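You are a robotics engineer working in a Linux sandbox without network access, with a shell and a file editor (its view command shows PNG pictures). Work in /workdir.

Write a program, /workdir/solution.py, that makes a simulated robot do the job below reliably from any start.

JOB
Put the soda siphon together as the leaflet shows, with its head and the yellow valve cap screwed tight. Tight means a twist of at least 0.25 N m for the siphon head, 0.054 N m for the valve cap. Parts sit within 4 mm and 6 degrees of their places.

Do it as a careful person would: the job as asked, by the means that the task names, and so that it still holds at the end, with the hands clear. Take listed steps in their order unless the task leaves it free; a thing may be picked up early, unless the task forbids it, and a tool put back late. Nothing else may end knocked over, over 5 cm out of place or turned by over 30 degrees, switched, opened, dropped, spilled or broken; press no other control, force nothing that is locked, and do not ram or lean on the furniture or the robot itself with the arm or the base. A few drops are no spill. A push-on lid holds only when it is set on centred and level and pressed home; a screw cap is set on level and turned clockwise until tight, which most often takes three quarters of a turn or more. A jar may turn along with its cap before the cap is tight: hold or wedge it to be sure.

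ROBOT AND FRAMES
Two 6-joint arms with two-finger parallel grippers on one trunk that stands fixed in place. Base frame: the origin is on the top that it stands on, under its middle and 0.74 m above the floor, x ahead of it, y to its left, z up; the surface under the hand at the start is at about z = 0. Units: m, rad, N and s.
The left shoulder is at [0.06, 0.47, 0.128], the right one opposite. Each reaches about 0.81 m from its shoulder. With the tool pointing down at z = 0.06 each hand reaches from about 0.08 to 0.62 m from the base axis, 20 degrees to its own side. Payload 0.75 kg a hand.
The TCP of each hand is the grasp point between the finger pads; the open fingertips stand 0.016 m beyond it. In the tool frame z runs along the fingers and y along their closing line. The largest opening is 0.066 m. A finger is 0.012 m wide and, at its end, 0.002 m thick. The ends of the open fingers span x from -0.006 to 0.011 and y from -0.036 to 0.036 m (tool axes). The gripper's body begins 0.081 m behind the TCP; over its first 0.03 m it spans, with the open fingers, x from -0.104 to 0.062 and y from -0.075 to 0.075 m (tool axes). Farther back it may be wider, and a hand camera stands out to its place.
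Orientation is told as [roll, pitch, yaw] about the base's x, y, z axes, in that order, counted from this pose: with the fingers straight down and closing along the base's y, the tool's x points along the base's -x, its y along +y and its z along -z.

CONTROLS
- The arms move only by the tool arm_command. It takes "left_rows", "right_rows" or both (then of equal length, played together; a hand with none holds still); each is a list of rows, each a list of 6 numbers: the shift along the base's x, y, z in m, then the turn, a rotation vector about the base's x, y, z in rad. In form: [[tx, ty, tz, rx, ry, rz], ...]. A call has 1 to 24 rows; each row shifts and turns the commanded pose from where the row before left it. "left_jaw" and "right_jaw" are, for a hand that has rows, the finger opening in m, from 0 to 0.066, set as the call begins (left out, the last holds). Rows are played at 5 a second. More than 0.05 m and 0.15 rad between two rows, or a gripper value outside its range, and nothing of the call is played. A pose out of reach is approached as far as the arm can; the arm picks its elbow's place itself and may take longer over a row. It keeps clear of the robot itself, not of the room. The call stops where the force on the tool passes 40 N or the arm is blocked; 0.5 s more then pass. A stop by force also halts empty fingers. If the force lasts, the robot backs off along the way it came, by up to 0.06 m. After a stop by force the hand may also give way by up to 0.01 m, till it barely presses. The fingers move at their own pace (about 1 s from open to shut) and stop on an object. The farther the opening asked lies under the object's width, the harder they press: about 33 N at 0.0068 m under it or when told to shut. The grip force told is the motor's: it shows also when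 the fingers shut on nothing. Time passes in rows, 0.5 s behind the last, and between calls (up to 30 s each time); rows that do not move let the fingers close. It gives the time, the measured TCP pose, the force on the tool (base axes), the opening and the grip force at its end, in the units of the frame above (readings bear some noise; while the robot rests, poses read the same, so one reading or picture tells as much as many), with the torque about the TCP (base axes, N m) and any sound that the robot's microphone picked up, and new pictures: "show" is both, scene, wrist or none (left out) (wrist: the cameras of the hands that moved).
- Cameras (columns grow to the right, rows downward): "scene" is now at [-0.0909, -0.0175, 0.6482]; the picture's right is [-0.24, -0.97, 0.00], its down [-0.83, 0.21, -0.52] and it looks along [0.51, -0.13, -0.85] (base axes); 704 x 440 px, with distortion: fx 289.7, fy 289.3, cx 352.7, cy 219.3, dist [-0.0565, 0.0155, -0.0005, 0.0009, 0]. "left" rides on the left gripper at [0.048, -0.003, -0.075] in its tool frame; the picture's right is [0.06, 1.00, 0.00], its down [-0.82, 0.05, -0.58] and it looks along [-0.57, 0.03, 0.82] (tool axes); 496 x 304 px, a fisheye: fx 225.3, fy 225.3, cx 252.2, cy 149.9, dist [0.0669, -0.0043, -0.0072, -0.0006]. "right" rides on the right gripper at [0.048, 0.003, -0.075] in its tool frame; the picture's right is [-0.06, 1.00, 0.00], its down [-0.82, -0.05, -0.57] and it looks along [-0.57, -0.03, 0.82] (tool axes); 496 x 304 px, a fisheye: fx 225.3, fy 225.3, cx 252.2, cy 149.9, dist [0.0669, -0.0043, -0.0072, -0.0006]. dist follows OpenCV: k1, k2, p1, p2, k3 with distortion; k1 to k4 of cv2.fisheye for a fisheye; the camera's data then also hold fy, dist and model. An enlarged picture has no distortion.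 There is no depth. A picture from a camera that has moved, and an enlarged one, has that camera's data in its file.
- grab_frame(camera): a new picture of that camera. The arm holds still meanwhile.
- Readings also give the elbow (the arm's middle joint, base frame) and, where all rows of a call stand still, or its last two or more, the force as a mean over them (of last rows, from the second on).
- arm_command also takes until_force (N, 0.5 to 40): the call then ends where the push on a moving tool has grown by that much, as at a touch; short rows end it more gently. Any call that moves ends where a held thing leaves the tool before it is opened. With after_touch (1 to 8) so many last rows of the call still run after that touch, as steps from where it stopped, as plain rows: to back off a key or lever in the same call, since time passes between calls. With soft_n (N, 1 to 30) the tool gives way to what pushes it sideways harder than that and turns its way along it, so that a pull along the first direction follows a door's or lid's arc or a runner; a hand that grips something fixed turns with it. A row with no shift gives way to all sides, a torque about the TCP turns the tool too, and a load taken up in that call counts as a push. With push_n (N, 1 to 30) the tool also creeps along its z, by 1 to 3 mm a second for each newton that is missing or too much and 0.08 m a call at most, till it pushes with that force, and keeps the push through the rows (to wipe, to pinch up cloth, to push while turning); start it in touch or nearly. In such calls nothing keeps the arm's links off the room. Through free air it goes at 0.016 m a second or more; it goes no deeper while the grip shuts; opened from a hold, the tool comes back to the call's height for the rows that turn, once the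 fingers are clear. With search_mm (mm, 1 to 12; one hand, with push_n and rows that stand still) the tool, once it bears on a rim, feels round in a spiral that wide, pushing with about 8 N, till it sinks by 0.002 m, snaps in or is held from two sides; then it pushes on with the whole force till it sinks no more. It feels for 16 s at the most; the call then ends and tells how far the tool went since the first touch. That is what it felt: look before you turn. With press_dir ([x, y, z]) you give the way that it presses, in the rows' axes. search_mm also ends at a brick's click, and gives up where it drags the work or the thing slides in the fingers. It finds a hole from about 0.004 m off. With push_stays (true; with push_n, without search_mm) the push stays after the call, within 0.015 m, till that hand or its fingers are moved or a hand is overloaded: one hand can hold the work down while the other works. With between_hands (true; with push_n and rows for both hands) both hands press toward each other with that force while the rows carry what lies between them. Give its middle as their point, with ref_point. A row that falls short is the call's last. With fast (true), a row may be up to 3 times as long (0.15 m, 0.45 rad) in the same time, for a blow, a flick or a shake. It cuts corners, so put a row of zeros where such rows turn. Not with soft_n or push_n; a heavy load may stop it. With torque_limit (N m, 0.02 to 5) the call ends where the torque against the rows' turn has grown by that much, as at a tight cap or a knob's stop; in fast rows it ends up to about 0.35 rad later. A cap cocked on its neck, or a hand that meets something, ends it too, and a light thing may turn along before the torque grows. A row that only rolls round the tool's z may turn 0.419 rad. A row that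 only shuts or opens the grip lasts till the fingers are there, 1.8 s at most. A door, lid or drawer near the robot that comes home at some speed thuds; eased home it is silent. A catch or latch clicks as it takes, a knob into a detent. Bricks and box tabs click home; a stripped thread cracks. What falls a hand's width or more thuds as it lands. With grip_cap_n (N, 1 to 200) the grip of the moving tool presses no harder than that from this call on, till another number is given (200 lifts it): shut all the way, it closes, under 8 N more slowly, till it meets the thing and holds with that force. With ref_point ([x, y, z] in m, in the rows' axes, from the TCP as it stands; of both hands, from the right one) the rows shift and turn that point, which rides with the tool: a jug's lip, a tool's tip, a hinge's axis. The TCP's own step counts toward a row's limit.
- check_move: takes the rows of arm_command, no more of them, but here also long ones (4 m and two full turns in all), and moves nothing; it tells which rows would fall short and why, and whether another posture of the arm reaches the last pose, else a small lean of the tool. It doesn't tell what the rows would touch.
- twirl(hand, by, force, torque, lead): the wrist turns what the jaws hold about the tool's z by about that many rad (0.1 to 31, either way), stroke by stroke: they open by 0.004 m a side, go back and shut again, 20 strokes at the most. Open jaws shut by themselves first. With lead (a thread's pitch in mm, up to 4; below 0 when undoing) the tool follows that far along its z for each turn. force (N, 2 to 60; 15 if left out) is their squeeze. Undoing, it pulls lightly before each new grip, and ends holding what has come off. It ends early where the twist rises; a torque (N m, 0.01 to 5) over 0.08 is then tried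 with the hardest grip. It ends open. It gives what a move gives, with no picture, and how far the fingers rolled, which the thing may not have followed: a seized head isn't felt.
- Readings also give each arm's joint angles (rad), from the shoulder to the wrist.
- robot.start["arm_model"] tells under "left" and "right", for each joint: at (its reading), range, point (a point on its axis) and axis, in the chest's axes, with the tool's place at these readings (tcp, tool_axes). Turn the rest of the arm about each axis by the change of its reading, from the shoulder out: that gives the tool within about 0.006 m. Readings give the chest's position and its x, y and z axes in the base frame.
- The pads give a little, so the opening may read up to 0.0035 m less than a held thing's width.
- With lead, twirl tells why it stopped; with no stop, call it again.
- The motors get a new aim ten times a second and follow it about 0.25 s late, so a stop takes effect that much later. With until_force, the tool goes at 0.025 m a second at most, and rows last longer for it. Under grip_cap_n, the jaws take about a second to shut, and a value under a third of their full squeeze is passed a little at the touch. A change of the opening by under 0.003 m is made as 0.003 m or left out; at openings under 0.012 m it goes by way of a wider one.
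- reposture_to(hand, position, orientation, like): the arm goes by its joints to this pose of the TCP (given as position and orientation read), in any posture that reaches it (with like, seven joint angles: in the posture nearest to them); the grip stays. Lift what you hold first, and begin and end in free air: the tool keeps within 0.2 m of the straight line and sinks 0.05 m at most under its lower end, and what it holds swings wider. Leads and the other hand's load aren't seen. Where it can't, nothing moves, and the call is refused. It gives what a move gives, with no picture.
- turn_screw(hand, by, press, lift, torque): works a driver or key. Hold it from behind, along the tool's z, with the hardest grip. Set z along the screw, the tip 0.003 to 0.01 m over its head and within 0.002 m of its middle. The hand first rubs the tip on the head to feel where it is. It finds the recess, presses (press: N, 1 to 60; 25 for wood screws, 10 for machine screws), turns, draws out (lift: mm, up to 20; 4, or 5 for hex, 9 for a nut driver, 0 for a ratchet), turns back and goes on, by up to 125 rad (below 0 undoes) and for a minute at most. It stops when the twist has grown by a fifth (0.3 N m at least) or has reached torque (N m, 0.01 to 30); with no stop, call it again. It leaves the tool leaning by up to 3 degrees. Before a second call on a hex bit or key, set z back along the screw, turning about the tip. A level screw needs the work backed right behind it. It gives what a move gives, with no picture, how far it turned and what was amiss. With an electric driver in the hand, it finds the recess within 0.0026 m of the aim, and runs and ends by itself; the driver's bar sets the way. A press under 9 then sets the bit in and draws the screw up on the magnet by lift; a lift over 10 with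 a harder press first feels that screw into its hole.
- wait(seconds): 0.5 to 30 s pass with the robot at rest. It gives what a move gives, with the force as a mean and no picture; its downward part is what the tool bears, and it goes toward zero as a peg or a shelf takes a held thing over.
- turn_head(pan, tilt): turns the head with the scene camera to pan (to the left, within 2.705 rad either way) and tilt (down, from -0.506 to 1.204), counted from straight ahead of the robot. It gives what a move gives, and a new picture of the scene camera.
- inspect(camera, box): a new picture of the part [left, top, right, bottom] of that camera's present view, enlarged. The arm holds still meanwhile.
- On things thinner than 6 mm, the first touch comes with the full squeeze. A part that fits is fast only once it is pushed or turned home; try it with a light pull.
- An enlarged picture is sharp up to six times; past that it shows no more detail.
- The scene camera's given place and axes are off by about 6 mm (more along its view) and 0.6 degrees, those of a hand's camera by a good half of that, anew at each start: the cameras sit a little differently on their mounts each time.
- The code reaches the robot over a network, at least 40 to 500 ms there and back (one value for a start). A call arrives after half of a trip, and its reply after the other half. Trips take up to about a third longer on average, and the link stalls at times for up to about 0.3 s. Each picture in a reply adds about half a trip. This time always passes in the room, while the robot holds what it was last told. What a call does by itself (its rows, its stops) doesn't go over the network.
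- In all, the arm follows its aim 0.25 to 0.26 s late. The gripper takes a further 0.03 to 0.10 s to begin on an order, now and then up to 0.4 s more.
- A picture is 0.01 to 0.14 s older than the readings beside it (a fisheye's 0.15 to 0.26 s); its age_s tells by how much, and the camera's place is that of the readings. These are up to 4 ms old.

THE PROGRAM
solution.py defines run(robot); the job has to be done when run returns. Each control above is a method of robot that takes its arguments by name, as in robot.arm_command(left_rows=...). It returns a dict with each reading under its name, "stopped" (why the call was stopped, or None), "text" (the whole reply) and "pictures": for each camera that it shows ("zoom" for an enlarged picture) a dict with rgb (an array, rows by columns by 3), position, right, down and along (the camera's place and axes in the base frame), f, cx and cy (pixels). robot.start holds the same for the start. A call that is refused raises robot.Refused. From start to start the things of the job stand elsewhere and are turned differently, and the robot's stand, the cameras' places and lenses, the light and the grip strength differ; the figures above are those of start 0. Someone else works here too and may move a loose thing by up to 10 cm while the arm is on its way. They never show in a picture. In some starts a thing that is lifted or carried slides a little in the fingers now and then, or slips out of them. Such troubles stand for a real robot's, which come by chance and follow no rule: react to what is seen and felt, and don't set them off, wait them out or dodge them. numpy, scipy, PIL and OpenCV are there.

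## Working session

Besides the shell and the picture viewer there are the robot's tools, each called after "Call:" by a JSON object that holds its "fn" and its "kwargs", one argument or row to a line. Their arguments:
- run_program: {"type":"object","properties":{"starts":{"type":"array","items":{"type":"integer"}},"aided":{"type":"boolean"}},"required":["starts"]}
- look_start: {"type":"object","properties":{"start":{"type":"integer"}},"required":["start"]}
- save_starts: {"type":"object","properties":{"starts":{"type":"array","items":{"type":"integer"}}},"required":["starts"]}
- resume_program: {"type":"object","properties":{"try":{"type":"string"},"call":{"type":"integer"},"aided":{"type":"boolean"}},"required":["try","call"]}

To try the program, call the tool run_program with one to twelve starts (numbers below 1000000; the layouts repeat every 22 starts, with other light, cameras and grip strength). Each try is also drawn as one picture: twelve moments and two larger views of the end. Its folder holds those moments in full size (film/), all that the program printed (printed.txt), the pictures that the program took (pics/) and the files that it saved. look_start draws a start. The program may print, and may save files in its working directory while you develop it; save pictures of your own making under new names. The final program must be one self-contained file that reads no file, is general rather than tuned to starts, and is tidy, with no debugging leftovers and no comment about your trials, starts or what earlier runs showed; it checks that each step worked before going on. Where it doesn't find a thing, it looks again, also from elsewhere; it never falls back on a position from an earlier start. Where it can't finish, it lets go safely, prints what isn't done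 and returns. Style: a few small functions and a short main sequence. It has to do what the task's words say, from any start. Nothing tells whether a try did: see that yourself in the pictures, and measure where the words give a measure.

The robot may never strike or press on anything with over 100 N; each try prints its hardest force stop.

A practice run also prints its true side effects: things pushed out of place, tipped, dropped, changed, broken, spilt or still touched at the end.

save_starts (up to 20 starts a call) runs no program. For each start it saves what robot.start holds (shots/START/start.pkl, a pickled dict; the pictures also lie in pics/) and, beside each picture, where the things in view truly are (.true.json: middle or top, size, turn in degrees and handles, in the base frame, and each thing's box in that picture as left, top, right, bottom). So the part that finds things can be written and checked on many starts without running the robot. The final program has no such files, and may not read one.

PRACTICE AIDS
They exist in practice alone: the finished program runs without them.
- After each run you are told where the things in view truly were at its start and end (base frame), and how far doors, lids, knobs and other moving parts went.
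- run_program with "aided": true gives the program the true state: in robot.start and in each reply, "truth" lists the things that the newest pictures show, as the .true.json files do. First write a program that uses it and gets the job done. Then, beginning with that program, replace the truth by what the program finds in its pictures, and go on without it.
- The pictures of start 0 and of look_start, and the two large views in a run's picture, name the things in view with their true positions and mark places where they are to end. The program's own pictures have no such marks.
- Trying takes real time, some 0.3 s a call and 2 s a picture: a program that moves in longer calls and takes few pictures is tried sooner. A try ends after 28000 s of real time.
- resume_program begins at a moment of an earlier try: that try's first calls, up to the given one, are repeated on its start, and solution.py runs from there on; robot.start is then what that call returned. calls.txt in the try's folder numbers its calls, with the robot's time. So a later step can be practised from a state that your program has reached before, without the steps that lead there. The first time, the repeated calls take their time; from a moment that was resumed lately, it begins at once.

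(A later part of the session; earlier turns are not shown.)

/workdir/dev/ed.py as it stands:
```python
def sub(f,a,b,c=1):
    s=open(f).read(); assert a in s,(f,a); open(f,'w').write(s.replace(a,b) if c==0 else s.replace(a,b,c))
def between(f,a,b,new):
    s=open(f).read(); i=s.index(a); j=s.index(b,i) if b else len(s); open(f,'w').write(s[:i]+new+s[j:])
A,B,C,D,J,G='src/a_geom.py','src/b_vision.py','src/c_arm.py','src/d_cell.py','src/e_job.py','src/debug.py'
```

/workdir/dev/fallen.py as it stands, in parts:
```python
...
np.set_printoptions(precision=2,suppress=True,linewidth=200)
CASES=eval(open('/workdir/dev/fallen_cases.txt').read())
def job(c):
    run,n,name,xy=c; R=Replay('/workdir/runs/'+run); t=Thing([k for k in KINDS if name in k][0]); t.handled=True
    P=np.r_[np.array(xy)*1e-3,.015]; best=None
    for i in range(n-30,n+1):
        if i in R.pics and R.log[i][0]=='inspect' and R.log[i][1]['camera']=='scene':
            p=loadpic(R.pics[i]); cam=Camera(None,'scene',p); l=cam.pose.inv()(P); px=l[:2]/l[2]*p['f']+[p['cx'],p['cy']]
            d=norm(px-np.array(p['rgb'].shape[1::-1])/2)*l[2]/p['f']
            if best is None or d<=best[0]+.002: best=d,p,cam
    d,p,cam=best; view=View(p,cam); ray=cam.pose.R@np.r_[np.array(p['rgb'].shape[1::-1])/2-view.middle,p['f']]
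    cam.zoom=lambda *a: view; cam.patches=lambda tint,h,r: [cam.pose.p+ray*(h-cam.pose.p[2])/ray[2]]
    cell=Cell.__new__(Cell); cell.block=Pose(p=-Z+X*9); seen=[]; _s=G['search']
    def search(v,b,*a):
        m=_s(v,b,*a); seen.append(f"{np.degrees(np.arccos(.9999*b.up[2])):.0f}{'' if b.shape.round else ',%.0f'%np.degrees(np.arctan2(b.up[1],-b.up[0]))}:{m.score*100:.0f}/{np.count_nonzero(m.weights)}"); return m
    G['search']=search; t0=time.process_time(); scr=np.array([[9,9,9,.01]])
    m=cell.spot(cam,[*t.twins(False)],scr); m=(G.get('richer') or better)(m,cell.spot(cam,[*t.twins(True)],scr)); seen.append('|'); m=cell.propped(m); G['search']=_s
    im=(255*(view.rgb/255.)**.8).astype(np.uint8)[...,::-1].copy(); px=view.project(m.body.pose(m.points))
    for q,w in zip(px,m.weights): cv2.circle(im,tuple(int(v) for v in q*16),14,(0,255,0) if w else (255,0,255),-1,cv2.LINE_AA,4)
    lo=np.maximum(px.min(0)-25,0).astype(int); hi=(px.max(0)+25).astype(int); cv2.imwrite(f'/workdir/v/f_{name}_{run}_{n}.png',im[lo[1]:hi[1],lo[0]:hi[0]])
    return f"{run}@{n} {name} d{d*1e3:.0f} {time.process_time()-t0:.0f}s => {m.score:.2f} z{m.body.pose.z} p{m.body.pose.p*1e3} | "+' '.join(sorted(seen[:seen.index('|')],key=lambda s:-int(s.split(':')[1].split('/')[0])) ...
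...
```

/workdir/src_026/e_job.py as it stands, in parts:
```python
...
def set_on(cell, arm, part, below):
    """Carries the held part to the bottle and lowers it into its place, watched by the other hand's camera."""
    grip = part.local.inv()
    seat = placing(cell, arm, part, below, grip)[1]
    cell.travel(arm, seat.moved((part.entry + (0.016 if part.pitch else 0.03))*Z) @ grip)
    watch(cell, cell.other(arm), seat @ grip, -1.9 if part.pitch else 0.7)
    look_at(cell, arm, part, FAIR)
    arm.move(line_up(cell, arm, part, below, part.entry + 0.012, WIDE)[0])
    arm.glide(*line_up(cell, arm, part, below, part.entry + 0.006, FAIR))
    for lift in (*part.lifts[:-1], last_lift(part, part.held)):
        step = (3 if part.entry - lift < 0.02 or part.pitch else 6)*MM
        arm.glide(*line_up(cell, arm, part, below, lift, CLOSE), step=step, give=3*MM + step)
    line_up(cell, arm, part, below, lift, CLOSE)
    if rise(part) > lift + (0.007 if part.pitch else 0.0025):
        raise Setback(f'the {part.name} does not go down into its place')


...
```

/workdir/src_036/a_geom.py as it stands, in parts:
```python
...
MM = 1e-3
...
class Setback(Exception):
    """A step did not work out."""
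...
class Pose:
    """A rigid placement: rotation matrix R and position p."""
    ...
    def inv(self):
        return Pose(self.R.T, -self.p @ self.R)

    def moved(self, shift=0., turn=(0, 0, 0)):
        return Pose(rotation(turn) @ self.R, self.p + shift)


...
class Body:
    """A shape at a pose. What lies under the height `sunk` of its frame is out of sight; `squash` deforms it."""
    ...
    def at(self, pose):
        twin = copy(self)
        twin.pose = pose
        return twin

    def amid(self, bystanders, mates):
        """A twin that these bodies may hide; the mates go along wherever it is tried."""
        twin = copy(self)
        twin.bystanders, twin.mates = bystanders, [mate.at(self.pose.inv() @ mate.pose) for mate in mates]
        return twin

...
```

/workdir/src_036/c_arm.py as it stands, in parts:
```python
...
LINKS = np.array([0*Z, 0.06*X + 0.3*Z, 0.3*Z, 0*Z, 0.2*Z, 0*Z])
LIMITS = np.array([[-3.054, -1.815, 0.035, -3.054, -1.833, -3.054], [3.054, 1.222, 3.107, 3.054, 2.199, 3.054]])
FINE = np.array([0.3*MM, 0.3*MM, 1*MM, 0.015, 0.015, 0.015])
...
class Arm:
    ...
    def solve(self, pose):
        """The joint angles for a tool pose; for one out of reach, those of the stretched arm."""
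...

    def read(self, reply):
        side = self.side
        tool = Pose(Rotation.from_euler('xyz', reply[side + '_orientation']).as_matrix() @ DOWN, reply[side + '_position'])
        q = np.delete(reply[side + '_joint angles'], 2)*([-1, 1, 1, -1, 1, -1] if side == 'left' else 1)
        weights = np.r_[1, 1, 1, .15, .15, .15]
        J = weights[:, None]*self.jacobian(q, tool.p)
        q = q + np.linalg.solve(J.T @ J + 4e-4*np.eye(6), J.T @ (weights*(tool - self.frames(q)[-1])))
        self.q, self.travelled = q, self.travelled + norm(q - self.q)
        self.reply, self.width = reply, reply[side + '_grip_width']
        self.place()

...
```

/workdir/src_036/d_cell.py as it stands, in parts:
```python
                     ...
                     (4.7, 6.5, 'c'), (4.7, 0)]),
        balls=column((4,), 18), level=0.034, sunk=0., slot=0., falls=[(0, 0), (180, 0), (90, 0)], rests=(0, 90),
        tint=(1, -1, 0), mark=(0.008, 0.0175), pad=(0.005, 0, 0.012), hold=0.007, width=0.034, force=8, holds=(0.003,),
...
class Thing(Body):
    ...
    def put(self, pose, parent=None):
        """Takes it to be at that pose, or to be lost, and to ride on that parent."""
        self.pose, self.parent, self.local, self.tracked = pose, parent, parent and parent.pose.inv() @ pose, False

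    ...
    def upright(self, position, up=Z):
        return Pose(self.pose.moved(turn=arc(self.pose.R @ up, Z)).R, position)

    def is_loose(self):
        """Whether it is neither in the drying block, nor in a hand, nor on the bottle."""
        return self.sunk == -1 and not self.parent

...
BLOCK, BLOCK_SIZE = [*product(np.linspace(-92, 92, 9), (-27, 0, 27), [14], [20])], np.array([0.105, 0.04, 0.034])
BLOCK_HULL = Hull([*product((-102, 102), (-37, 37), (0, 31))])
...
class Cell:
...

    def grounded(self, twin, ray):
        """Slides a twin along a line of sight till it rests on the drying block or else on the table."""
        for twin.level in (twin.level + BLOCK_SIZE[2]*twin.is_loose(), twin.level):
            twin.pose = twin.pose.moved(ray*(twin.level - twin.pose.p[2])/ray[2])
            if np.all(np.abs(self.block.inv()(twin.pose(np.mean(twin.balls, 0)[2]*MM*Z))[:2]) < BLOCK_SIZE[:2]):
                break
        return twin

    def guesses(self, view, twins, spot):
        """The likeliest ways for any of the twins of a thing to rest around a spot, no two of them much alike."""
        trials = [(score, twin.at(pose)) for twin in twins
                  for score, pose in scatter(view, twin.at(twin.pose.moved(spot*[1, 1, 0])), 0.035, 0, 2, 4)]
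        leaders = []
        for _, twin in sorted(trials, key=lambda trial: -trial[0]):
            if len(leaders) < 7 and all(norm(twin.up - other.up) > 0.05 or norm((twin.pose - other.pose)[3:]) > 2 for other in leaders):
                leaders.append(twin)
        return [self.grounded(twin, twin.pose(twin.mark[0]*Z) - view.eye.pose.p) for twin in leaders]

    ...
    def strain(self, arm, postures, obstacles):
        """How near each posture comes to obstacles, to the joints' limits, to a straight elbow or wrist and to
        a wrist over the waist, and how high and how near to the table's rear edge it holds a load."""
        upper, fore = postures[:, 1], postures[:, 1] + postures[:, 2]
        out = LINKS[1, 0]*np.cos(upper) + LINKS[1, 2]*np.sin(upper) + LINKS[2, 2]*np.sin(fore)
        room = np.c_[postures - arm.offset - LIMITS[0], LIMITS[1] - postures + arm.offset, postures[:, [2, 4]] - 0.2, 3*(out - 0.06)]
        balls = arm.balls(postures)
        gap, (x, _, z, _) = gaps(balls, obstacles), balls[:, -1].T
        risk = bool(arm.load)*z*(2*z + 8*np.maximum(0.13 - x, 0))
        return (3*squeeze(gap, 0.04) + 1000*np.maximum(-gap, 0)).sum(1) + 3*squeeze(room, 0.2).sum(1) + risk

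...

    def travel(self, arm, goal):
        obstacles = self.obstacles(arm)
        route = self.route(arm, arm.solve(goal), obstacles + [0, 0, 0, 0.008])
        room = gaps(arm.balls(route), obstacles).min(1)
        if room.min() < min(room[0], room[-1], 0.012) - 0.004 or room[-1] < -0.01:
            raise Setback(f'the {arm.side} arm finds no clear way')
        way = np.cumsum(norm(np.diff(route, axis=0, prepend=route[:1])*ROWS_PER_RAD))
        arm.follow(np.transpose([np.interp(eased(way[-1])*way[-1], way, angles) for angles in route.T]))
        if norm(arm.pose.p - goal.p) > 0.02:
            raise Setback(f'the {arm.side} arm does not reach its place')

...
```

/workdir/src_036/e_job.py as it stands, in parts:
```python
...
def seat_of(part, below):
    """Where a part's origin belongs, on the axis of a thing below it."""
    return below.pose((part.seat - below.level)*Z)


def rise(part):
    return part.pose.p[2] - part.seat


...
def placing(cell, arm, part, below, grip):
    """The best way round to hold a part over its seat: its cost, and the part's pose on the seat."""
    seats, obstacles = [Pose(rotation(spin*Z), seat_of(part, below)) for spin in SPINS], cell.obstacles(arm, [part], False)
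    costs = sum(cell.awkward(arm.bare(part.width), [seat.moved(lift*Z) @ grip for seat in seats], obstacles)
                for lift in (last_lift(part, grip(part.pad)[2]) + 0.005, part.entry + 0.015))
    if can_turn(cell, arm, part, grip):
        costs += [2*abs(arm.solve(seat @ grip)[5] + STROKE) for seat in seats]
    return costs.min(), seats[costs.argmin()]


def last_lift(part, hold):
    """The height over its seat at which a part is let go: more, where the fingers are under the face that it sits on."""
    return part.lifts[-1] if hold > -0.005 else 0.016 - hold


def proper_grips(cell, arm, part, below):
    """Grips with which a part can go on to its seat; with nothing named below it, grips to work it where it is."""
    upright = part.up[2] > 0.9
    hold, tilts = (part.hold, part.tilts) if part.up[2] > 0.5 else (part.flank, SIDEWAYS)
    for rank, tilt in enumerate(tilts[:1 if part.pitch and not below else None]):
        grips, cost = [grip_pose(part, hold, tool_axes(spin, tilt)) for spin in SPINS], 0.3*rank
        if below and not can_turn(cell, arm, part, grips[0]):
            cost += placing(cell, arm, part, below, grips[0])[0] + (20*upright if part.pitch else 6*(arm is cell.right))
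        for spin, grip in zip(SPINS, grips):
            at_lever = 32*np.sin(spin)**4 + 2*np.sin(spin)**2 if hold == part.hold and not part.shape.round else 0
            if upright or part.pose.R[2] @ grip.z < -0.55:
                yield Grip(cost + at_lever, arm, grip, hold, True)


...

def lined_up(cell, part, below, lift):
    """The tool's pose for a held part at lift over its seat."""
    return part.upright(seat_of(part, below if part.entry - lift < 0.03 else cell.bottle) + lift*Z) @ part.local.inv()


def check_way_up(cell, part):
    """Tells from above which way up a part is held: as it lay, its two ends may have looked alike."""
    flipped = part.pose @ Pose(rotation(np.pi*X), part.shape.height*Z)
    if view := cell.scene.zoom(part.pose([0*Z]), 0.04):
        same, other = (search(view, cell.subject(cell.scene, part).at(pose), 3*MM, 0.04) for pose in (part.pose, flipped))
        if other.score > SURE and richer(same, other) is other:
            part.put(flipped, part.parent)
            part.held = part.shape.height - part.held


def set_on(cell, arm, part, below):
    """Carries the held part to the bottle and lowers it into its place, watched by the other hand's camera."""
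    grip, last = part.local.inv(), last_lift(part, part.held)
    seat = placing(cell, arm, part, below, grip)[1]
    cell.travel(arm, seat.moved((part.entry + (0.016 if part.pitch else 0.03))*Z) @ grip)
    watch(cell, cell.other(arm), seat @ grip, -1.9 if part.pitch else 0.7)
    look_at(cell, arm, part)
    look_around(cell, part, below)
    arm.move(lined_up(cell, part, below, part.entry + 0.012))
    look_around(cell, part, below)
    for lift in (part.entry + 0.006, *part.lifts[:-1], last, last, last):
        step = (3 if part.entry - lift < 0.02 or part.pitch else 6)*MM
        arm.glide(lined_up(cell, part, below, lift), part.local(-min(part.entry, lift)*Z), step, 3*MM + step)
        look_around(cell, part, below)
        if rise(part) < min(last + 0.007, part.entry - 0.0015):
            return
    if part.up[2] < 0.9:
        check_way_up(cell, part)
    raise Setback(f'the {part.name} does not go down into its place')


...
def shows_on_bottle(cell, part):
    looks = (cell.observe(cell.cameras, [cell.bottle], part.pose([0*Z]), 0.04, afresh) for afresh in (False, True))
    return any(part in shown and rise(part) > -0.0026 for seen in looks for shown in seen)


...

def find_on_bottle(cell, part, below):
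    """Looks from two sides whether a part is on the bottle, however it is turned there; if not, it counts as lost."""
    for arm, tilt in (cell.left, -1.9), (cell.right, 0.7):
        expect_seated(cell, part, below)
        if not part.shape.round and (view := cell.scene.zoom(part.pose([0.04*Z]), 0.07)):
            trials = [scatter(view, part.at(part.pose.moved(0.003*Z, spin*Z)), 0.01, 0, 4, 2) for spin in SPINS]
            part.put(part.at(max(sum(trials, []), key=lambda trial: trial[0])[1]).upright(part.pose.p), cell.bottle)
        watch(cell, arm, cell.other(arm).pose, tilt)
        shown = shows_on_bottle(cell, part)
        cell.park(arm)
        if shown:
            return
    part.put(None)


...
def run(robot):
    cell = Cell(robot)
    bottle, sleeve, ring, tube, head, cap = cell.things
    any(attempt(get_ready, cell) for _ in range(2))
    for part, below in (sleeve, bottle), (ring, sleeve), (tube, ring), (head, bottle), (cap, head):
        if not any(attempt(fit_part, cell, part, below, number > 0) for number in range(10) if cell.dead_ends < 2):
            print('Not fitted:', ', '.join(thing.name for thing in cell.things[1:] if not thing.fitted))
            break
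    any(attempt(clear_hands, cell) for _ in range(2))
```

```bash
cd /workdir && python3 - <<'E'
exec(open('dev/ed.py').read())
sub(C,"LIMITS = np.array([[-3.054, -1.815, 0.035, -3.054, -1.833, -3.054], [3.054, 1.222, 3.107, 3.054, 2.199, 3.054]])",
"LIMITS = np.array([[-3.054, -1.815, 0.3, -3.054, -1.833, -3.054],  # the elbow is kept from going straight\n                   [3.054, 1.222, 3.107, 3.054, 2.199, 3.054]])")
sub(C,"""    def read(self, reply):""","""    def check_reach(self, pose):
        if self.solve(pose)[2] < LIMITS[0, 2] + 0.2:
            raise Setback(f'the {self.side} arm would have to stretch too far')

    def read(self, reply):""")
sub(D,"""to the joints' limits, to a straight elbow or wrist and to
        a wrist over the waist, and how high""","""to the joints' limits, to a straight wrist and to a wrist
        over the waist, and how high""")
sub(D,"postures[:, [2, 4]] - 0.2,","postures[:, 4] - 0.2,")
sub(D,"""    def travel(self, arm, goal):
""","""    def travel(self, arm, goal):
        arm.check_reach(goal)
""")
between(J,"def last_lift(","def proper_grips(",'''def last_lift(part, grip):
    """The height over its seat at which a part is let go: more, where the fingers are under the face that it sits on."""
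    hold = grip(part.pad)[2]
    return part.lifts[-1] if hold > -0.005 else 0.016 - hold


''')
sub(J,"last_lift(part, grip(part.pad)[2]) + 0.005","last_lift(part, grip) + 0.005")
between(J,"def lined_up(","def check_way_up(",'''def lined_up(cell, part, below, lift):
    """The tool's pose for a held part at lift over its seat."""
    pose = part.upright(seat_of(part, below if part.entry - lift < 0.03 else cell.bottle) + lift*Z) @ part.local.inv()
    part.parent.check_reach(pose)
    return pose


''')
sub(J,"    grip, last = part.local.inv(), last_lift(part, part.held)\n","    grip = part.local.inv()\n")
sub(J,"""    for lift in (part.entry + 0.006, *part.lifts[:-1], last, last, last):""","""    last = last_lift(part, part.local.inv())
    for lift in (part.entry + 0.006, *part.lifts[:-1], last, last, last):""")
sub(J,"        if rise(part) < min(last + 0.007, part.entry - 0.0015):","        if lift == last and rise(part) < min(last + 0.007, part.entry - 0.0015):")
sub(J,"""def find_on_bottle(""",'''def shows_over_seat(cell, part, below):
    """Whether a part shows on its seat or, caught on its way down, somewhat over it."""
    for lift in np.arange(0, part.entry, 0.035)[:2]:
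        part.put(part.upright(seat_of(part, below) + lift*Z), cell.bottle)
        if shows_on_bottle(cell, part):
            return True
    return False


def find_on_bottle(''')
sub(J,"        shown = shows_on_bottle(cell, part)\n","        shown = shows_over_seat(cell, part, below)\n")
sub(J,"for number in range(10) if","for number in range(14) if")
s=open('dev/fallen_cases.txt').read().rstrip()
open('dev/fallen_cases.txt','w').write(s[:-1]+",\n('036_start726',283,'sealing',(192,252)),('036_start726',441,'sealing',(192,252)),('034_start721',347,'sealing',(147,135))]\n")
E
export OMP_NUM_THREADS=1 OPENBLAS_NUM_THREADS=1; python3 dev/fallen.py sealing | cut -c1-200; sed -i 's/falls=\[(0, 0), (180, 0), (90, 0)\], rests=(0, 90),/falls=[(0, 0), (180, 0), (90, 0), (40, 0), (140, 0)], rests=(0, 90),/' src/d_cell.py; echo; python3 dev/fallen.py sealing | cut -c1-200; python3 dev/sh.py 5 250 v/f_sealing_*
```

```text
025_start45@895 sealing d25 2s => 0.32 z[-0.04 -1.   -0.01] p[216.42   1.64  18.66] | 90:32/39 90:18/34 1:12/39 | 90:29/38
025_start47@349 sealing d8 2s => 0.76 z[-0.01 -0.   -1.  ] p[390.9  124.79  -3.64] | 179:76/157 1:58/118 1:39/85 |
025_start47@443 sealing d3 2s => 0.84 z[-0.92 -0.4   0.  ] p[381.24 118.99   7.43] | 90:84/136 90:58/103 1:38/74 |
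027_start328@271 sealing d6 2s => 0.94 z[-0. -0.  1.] p[262.   431.47  12.44] | 1:94/178 1:73/180 90:55/108 |
032_start700@270 sealing d22 3s => 0.91 z[-0.35 -0.04  0.94] p[257.57 191.14  42.28] | 1:44/97 1:38/65 179:33/61 | 1:91/168
032_start700@333 sealing d23 3s => 0.91 z[-0.35 -0.04  0.94] p[257.52 191.11  42.33] | 1:45/93 1:37/65 179:31/62 | 1:91/165
036_start726@283 sealing d16 3s => 0.42 z[-0.53 -0.85 -0.05] p[206.2  273.58  13.27] | 90:42/69 90:33/54 1:15/38 | 90:46/70
036_start726@441 sealing d16 3s => 0.43 z[-0.53 -0.85 -0.05] p[205.81 273.07  14.19] | 90:43/70 90:34/54 1:15/38 | 90:48/75
034_start721@347 sealing d11 2s => 0.90 z[-0.13  0.11  0.98] p[146.13 129.63  39.03] | 1:90/161 1:48/162 179:29/53 |

025_start45@895 sealing d25 4s => 0.32 z[-0.04 -1.   -0.01] p[216.42   1.64  18.66] | 90:32/39 90:18/34 40:18/41 | 90:29/38
025_start47@349 sealing d8 4s => 0.76 z[-0.01 -0.   -1.  ] p[390.9  124.79  -3.64] | 179:76/157 1:58/118 1:39/85 |
025_start47@443 sealing d3 4s => 0.84 z[-0.92 -0.4   0.  ] p[381.24 118.99   7.43] | 90:84/136 90:58/103 1:38/74 |
027_start328@271 sealing d6 4s => 0.94 z[-0. -0.  1.] p[262.   431.47  12.44] | 1:94/178 1:73/180 90:55/108 |
032_start700@270 sealing d22 5s => 0.60 z[-0.56 -0.23  0.79] p[273.48 200.23  19.53] | 40:60/98 1:44/97 140:44/82 | 40:67/112
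032_start700@333 sealing d23 5s => 0.62 z[-0.41 -0.36  0.83] p[272.27 201.07  19.38] | 40:62/117 1:45/93 140:43/80 | 40:69/112
036_start726@283 sealing d16 5s => 0.61 z[0.14 0.51 0.85] p[200.54 262.56   7.3 ] | 40:61/105 90:42/69 90:33/54 | 40:65/109
036_start726@441 sealing d16 4s => 0.66 z[0.14 0.51 0.85] p[200.14 262.17   8.07] | 40:66/100 90:43/70 140:42/68 |
034_start721@347 sealing d11 4s => 0.90 z[-0.13  0.11  0.98] p[146.13 129.63  39.03] | 1:90/161 1:48/162 40:43/89 |
```

View /workdir/v/m.png

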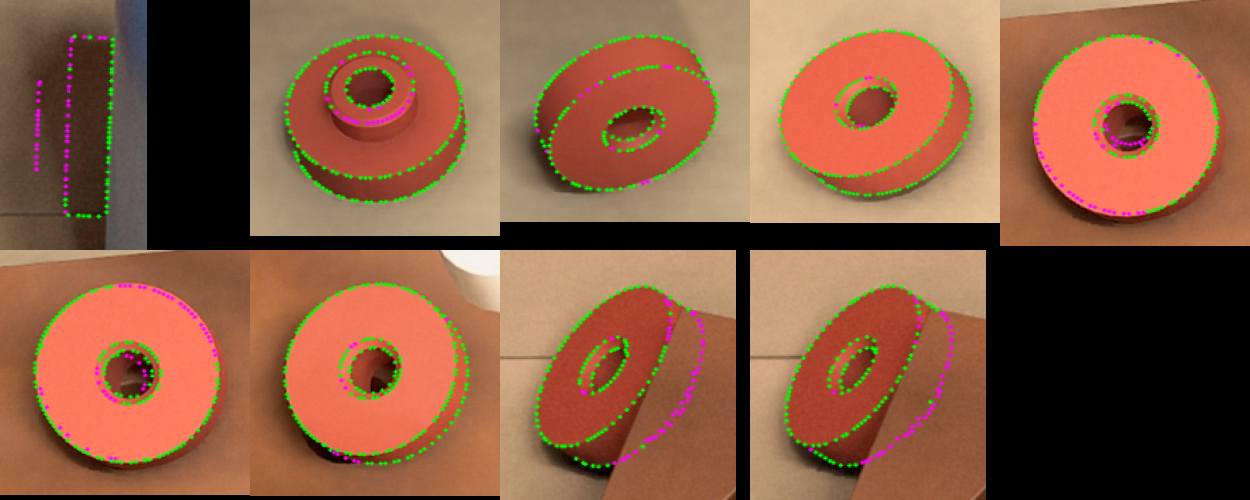

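```bash
cd /workdir && python3 - <<'E'
s=open('dev/fallen.py').read()
s=s.replace("cell.block=Pose(p=-Z+X*9); seen=[]","cell.block=Pose(p=-Z+X*9); seen=[]\n    import glob; cps=[eval(open(f).read()) for f in glob.glob(f'/workdir/runs/{run}/cp_*')]; cps=[c for c in cps if c.get('block') and c['block'][1][2]>-.5]\n    if cps: cell.block=Pose(*cps[0]['block']); t.pose=Pose(); t=t.amid([Body(BLOCK_HULL,cell.block)],[])\n    pass")
open('dev/fallen.py','w').write(s)
E
export OMP_NUM_THREADS=1 OPENBLAS_NUM_THREADS=1; python3 dev/fallen.py sealing | cut -c1-200
```

```text
025_start45@895 sealing d25 4s => 0.32 z[-0.04 -1.   -0.01] p[216.42   1.64  18.66] | 90:32/39 90:18/34 40:18/41 | 90:29/38
025_start47@349 sealing d8 4s => 0.76 z[-0.01 -0.   -1.  ] p[390.9  124.79  -3.64] | 179:76/157 1:58/118 1:39/85 |
025_start47@443 sealing d3 4s => 0.84 z[-0.92 -0.4   0.  ] p[381.24 118.99   7.43] | 90:84/136 90:58/103 1:38/74 |
027_start328@271 sealing d6 4s => 0.94 z[-0. -0.  1.] p[262.   431.47  12.44] | 1:94/178 1:73/180 90:55/108 |
032_start700@270 sealing d22 2s => 0.91 z[-0.35 -0.04  0.94] p[257.53 191.12  42.34] | 1:44/97 40:44/88 90:14/40 | 1:91/167
032_start700@333 sealing d23 3s => 0.84 z[-0.35 -0.04  0.94] p[257.83 191.27  41.88] | 40:59/117 1:45/93 40:19/43 | 40:84/166
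036_start726@283 sealing d16 5s => 0.42 z[-0.53 -0.85 -0.05] p[206.2  273.58  13.27] | 90:42/69 40:35/61 90:27/56 | 90:46/70
036_start726@441 sealing d16 5s => 0.43 z[-0.53 -0.85 -0.05] p[205.81 273.07  14.19] | 90:43/70 140:33/60 90:29/54 | 90:48/75
034_start721@347 sealing d11 1s => 0.90 z[-0.13  0.11  0.98] p[146.13 129.63  39.03] | 1:90/161 90:16/42 90:9/28 |
```

```bash
cd /workdir && python3 - <<'E'
exec(open('dev/ed.py').read())
between(D,"    def grounded(","    def guesses(",'''    def grounded(self, twin, ray):
        """Twins slid along a line of sight to rest on the table and, if that line passes over it, on the drying block."""
        for lift in 0, BLOCK_SIZE[2]:
            other = twin.at(twin.pose.moved(ray*(twin.level + lift - twin.pose.p[2])/ray[2]))
            other.level, middle = twin.level + lift, other.pose(np.mean(twin.balls, 0)[2]*MM*Z)
            if not lift or twin.is_loose() and np.all(np.abs(self.block.inv()(middle)[:2]) < BLOCK_SIZE[:2]):
                yield other

''')
sub(D,"        return [self.grounded(twin, twin.pose(twin.mark[0]*Z) - view.eye.pose.p) for twin in leaders]","        return [guess for twin in leaders for guess in self.grounded(twin, twin.pose(twin.mark[0]*Z) - view.eye.pose.p)]")
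E
export OMP_NUM_THREADS=1 OPENBLAS_NUM_THREADS=1; python3 dev/fallen.py | cut -c1-170; grep "SETBACK\|FORCED\|!!\|grip " runs/036_start727/log.txt | cut -c1-140
```

```text
022_start26@493 head d23 14s => 0.66 z[-0.75  0.63 -0.19] p[  56.57 -331.79   33.68] | 102,94:66/330 102,110:65/321 102,78:65/332 |
022_start26@576 head d25 13s => 0.76 z[-0.25  0.95 -0.2 ] p[  76.33 -354.98   34.36] | 102,110:76/351 102,94:75/352 102,78:47/260 |
028_start400@458 head d15 12s => 0.85 z[ 0.63 -0.76 -0.19] p[ 125.59 -293.87   29.22] | 102,110:85/317 102,-78:52/252 102,94:51/264 |
028_start402@434 head d18 13s => 0.74 z[-0.15  0.97 -0.21] p[ 147.54 -189.14   25.8 ] | 102,-94:74/249 102,-78:71/240 102,-110:63/239 |
028_start403@508 head d2 14s => 0.68 z[0.7  0.32 0.64] p[ 180.44 -152.87   17.01] | 52,0:68/204 102,-94:26/96 102,94:21/92 |
028_start401@417 head d24 15s => 0.48 z[ 0.45  0.21 -0.87] p[ 101.64 -348.71   63.95] | 151,0:48/231 155,180:26/126 130,112:20/79 | 151,0:47/230
028_start403@366 head d7 12s => 0.83 z[-0.01 -0.    1.  ] p[ 122.79 -121.07   -1.9 ] | 1,180:83/313 1,180:63/262 151,0:34/75 |
026_start233@363 head d15 13s => 0.85 z[ 0. -0.  1.] p[ 148.39 -125.78    4.82] | 1,180:85/370 1,180:51/294 130,112:34/115 |
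027_start300@715 cap d1 2s => 0.80 z[-0.94  0.35  0.03] p[  95.32 -232.45   18.54] | 90:80/59 90:56/71 1:20/26 |
028_start400@813 cap d12 2s => 0.78 z[ 0.77  0.64 -0.  ] p[  90.44 -329.83   14.17] | 90:78/58 90:71/62 179:27/46 |
028_start402@772 cap d12 1s => 0.88 z[-0.37 -0.93  0.03] p[ 139.91 -340.17    8.38] | 90:88/110 90:72/57 179:26/45 |
022_start24@568 cap d12 1s => 0.99 z[-0.03  0.01  1.  ] p[ 166.5  -258.86   -3.66] | 1:99/65 179:55/77 90:29/43 |
026_start221@846 cap d14 2s => 0.85 z[-0.01  0.01  1.  ] p[  70.78 -228.8    -0.8 ] | 1:85/59 179:59/74 90:36/36 |
022_start35@110 sleeve d2 3s => 0.74 z[0.87 0.48 0.08] p[98.54 74.03 11.58] | 85:74/165 85:40/116 179:13/44 |
025_start45@110 sleeve d7 4s => 0.46 z[0.76 0.64 0.1 ] p[398.39 146.1   19.19] | 85:46/139 85:20/59 179:15/52 | 85:45/135
025_start45@198 sleeve d0 4s => 0.66 z[ 0.99 -0.04  0.1 ] p[457.83  86.05  19.3 ] | 85:66/180 85:36/118 179:26/81 |
025_start47@107 sleeve d4 4s => 0.57 z[0.52 0.85 0.08] p[324.71 186.64   5.6 ] | 85:57/153 1:22/66 1:19/47 | 85:65/146
025_start47@176 sleeve d8 4s => 0.51 z[0.28 0.95 0.1 ] p[288.51 199.48   7.78] | 85:51/137 85:28/70 179:23/66 | 85:59/138
025_start45@895 sealing d25 4s => 0.32 z[-0.04 -1.   -0.01] p[216.42   1.64  18.66] | 90:32/39 90:18/34 40:18/41 | 90:29/38
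025_start47@349 sealing d8 4s => 0.76 z[-0.01 -0.   -1.  ] p[390.9  124.79  -3.64] | 179:76/157 1:58/118 1:39/85 |
025_start47@443 sealing d3 4s => 0.84 z[-0.92 -0.4   0.  ] p[381.24 118.99   7.43] | 90:84/136 90:58/103 1:38/74 |
027_start328@271 sealing d6 4s => 0.94 z[-0. -0.  1.] p[262.   431.47  12.44] | 1:94/178 1:73/180 90:55/108 |
032_start700@270 sealing d22 3s => 0.91 z[-0.35 -0.04  0.94] p[257.53 191.12  42.34] | 1:44/97 40:44/88 90:17/21 | 1:91/167
032_start700@333 sealing d23 4s => 0.84 z[-0.35 -0.04  0.94] p[257.83 191.27  41.88] | 40:59/117 1:45/93 40:19/43 | 40:84/166
032_start701@101 sleeve d2 4s => 0.84 z[0.91 0.41 0.1 ] p[282.01 270.58  16.54] | 85:84/134 179:27/61 1:22/84 |
032_start703@104 sleeve d9 4s => 0.68 z[0.63 0.77 0.09] p[180.12 347.19  16.03] | 85:68/185 85:28/101 179:27/87 |
036_start726@283 sealing d16 6s => 0.72 z[0.14 0.51 0.85] p[200.49 262.52   7.4 ] | 40:72/105 90:42/69 90:40/57 |
036_start726@441 sealing d16 7s => 0.47 z[-0.14 -0.51 -0.85] p[201.12 266.09  15.15] | 140:47/67 90:43/70 90:41/53 | 140:52/74
034_start721@347 sealing d11 2s => 0.90 z[-0.13  0.11  0.98] p[146.13 129.63  39.03] | 1:90/161 90:19/26 90:16/42 |
[ 36   41s   71w  18c] grip neck sleeve l0@0.6 up [0. 0. 1.]
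[ 84  113s  117w  25c] FORCED DROP neck sleeve [309. 266.  98.]
[ 84  113s  117w  25c] SETBACK forced drop
[256  515s  790w 295c] SETBACK the neck sleeve is nowhere to be seen
[340  690s 1095w 419c] grip neck sleeve l2@0.6 up [ 0.14 -0.25  0.96]
[347  708s 1111w 424c] SETBACK the neck sleeve is not where it was seen
[384  775s 1202w 467c] grip neck sleeve l1@0.6 up [0.45 0.34 0.82]
[473  884s 1312w 491c] grip sealing ring l3@0.6 up [0. 0. 1.]
[511  948s 1352w 497c]    !! arm_command None ['heard: thud']
[512  952s 1354w 497c] FORCED DROP sealing ring [342. 136. 117.]
[512  952s 1354w 497c] SETBACK forced drop
[527  972s 1374w 504c] grip sealing ring l2@0.5 up [0. 0. 1.]
[602 1074s 1473w 523c] grip riser tube l0@1.1 up [0. 0. 1.]
[646 1137s 1519w 530c]    !! arm_command None ['heard: thud']
[647 1139s 1519w 530c] FORCED DROP riser tube [290. -25. 299.]
[647 1139s 1519w 530c] SETBACK forced drop
[670 1185s 1583w 563c] grip riser tube l28M-120 up [-1.    0.    0.03]
[694 1218s 1604w 565c] SETBACK the hand does not get to the riser tube
[706 1244s 1622w 571c] grip riser tube l31M-120 up [-1.    0.    0.03]
[753 1295s 1658w 576c] SETBACK the riser tube is not where it was seen
[772 1327s 1681w 579c] SETBACK the riser tube has to be taken anew
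[794 1372s 1740w 607c] grip riser tube l9@-1.6 up [-1.   -0.    0.03]
```

```bash
cd /workdir && ls && wc -l src/*.py && cat build.sh
```

```text
__pycache__
build.sh
dev
ev
mont.py
pics
runs
shots
solution.py
src
src_016
src_019
src_021
src_022
src_026
src_026pre
src_027
src_028
src_029
src_031
src_033
src_036
start0
v
  179 src/a_geom.py
  226 src/b_vision.py
  217 src/c_arm.py
  409 src/d_cell.py
  160 src/debug.py
  515 src/e_job.py
    3 src/t1.py
   20 src/t2.py
   18 src/t3.py
    7 src/t4.py
 1754 total
#!/bin/bash
# build.sh main-part [debug...] -> solution.py
cd /workdir; cat src/a_geom.py src/b_vision.py src/c_arm.py src/d_cell.py "$@" > solution.py; python3 -m py_compile solution.py && wc -l solution.py
```

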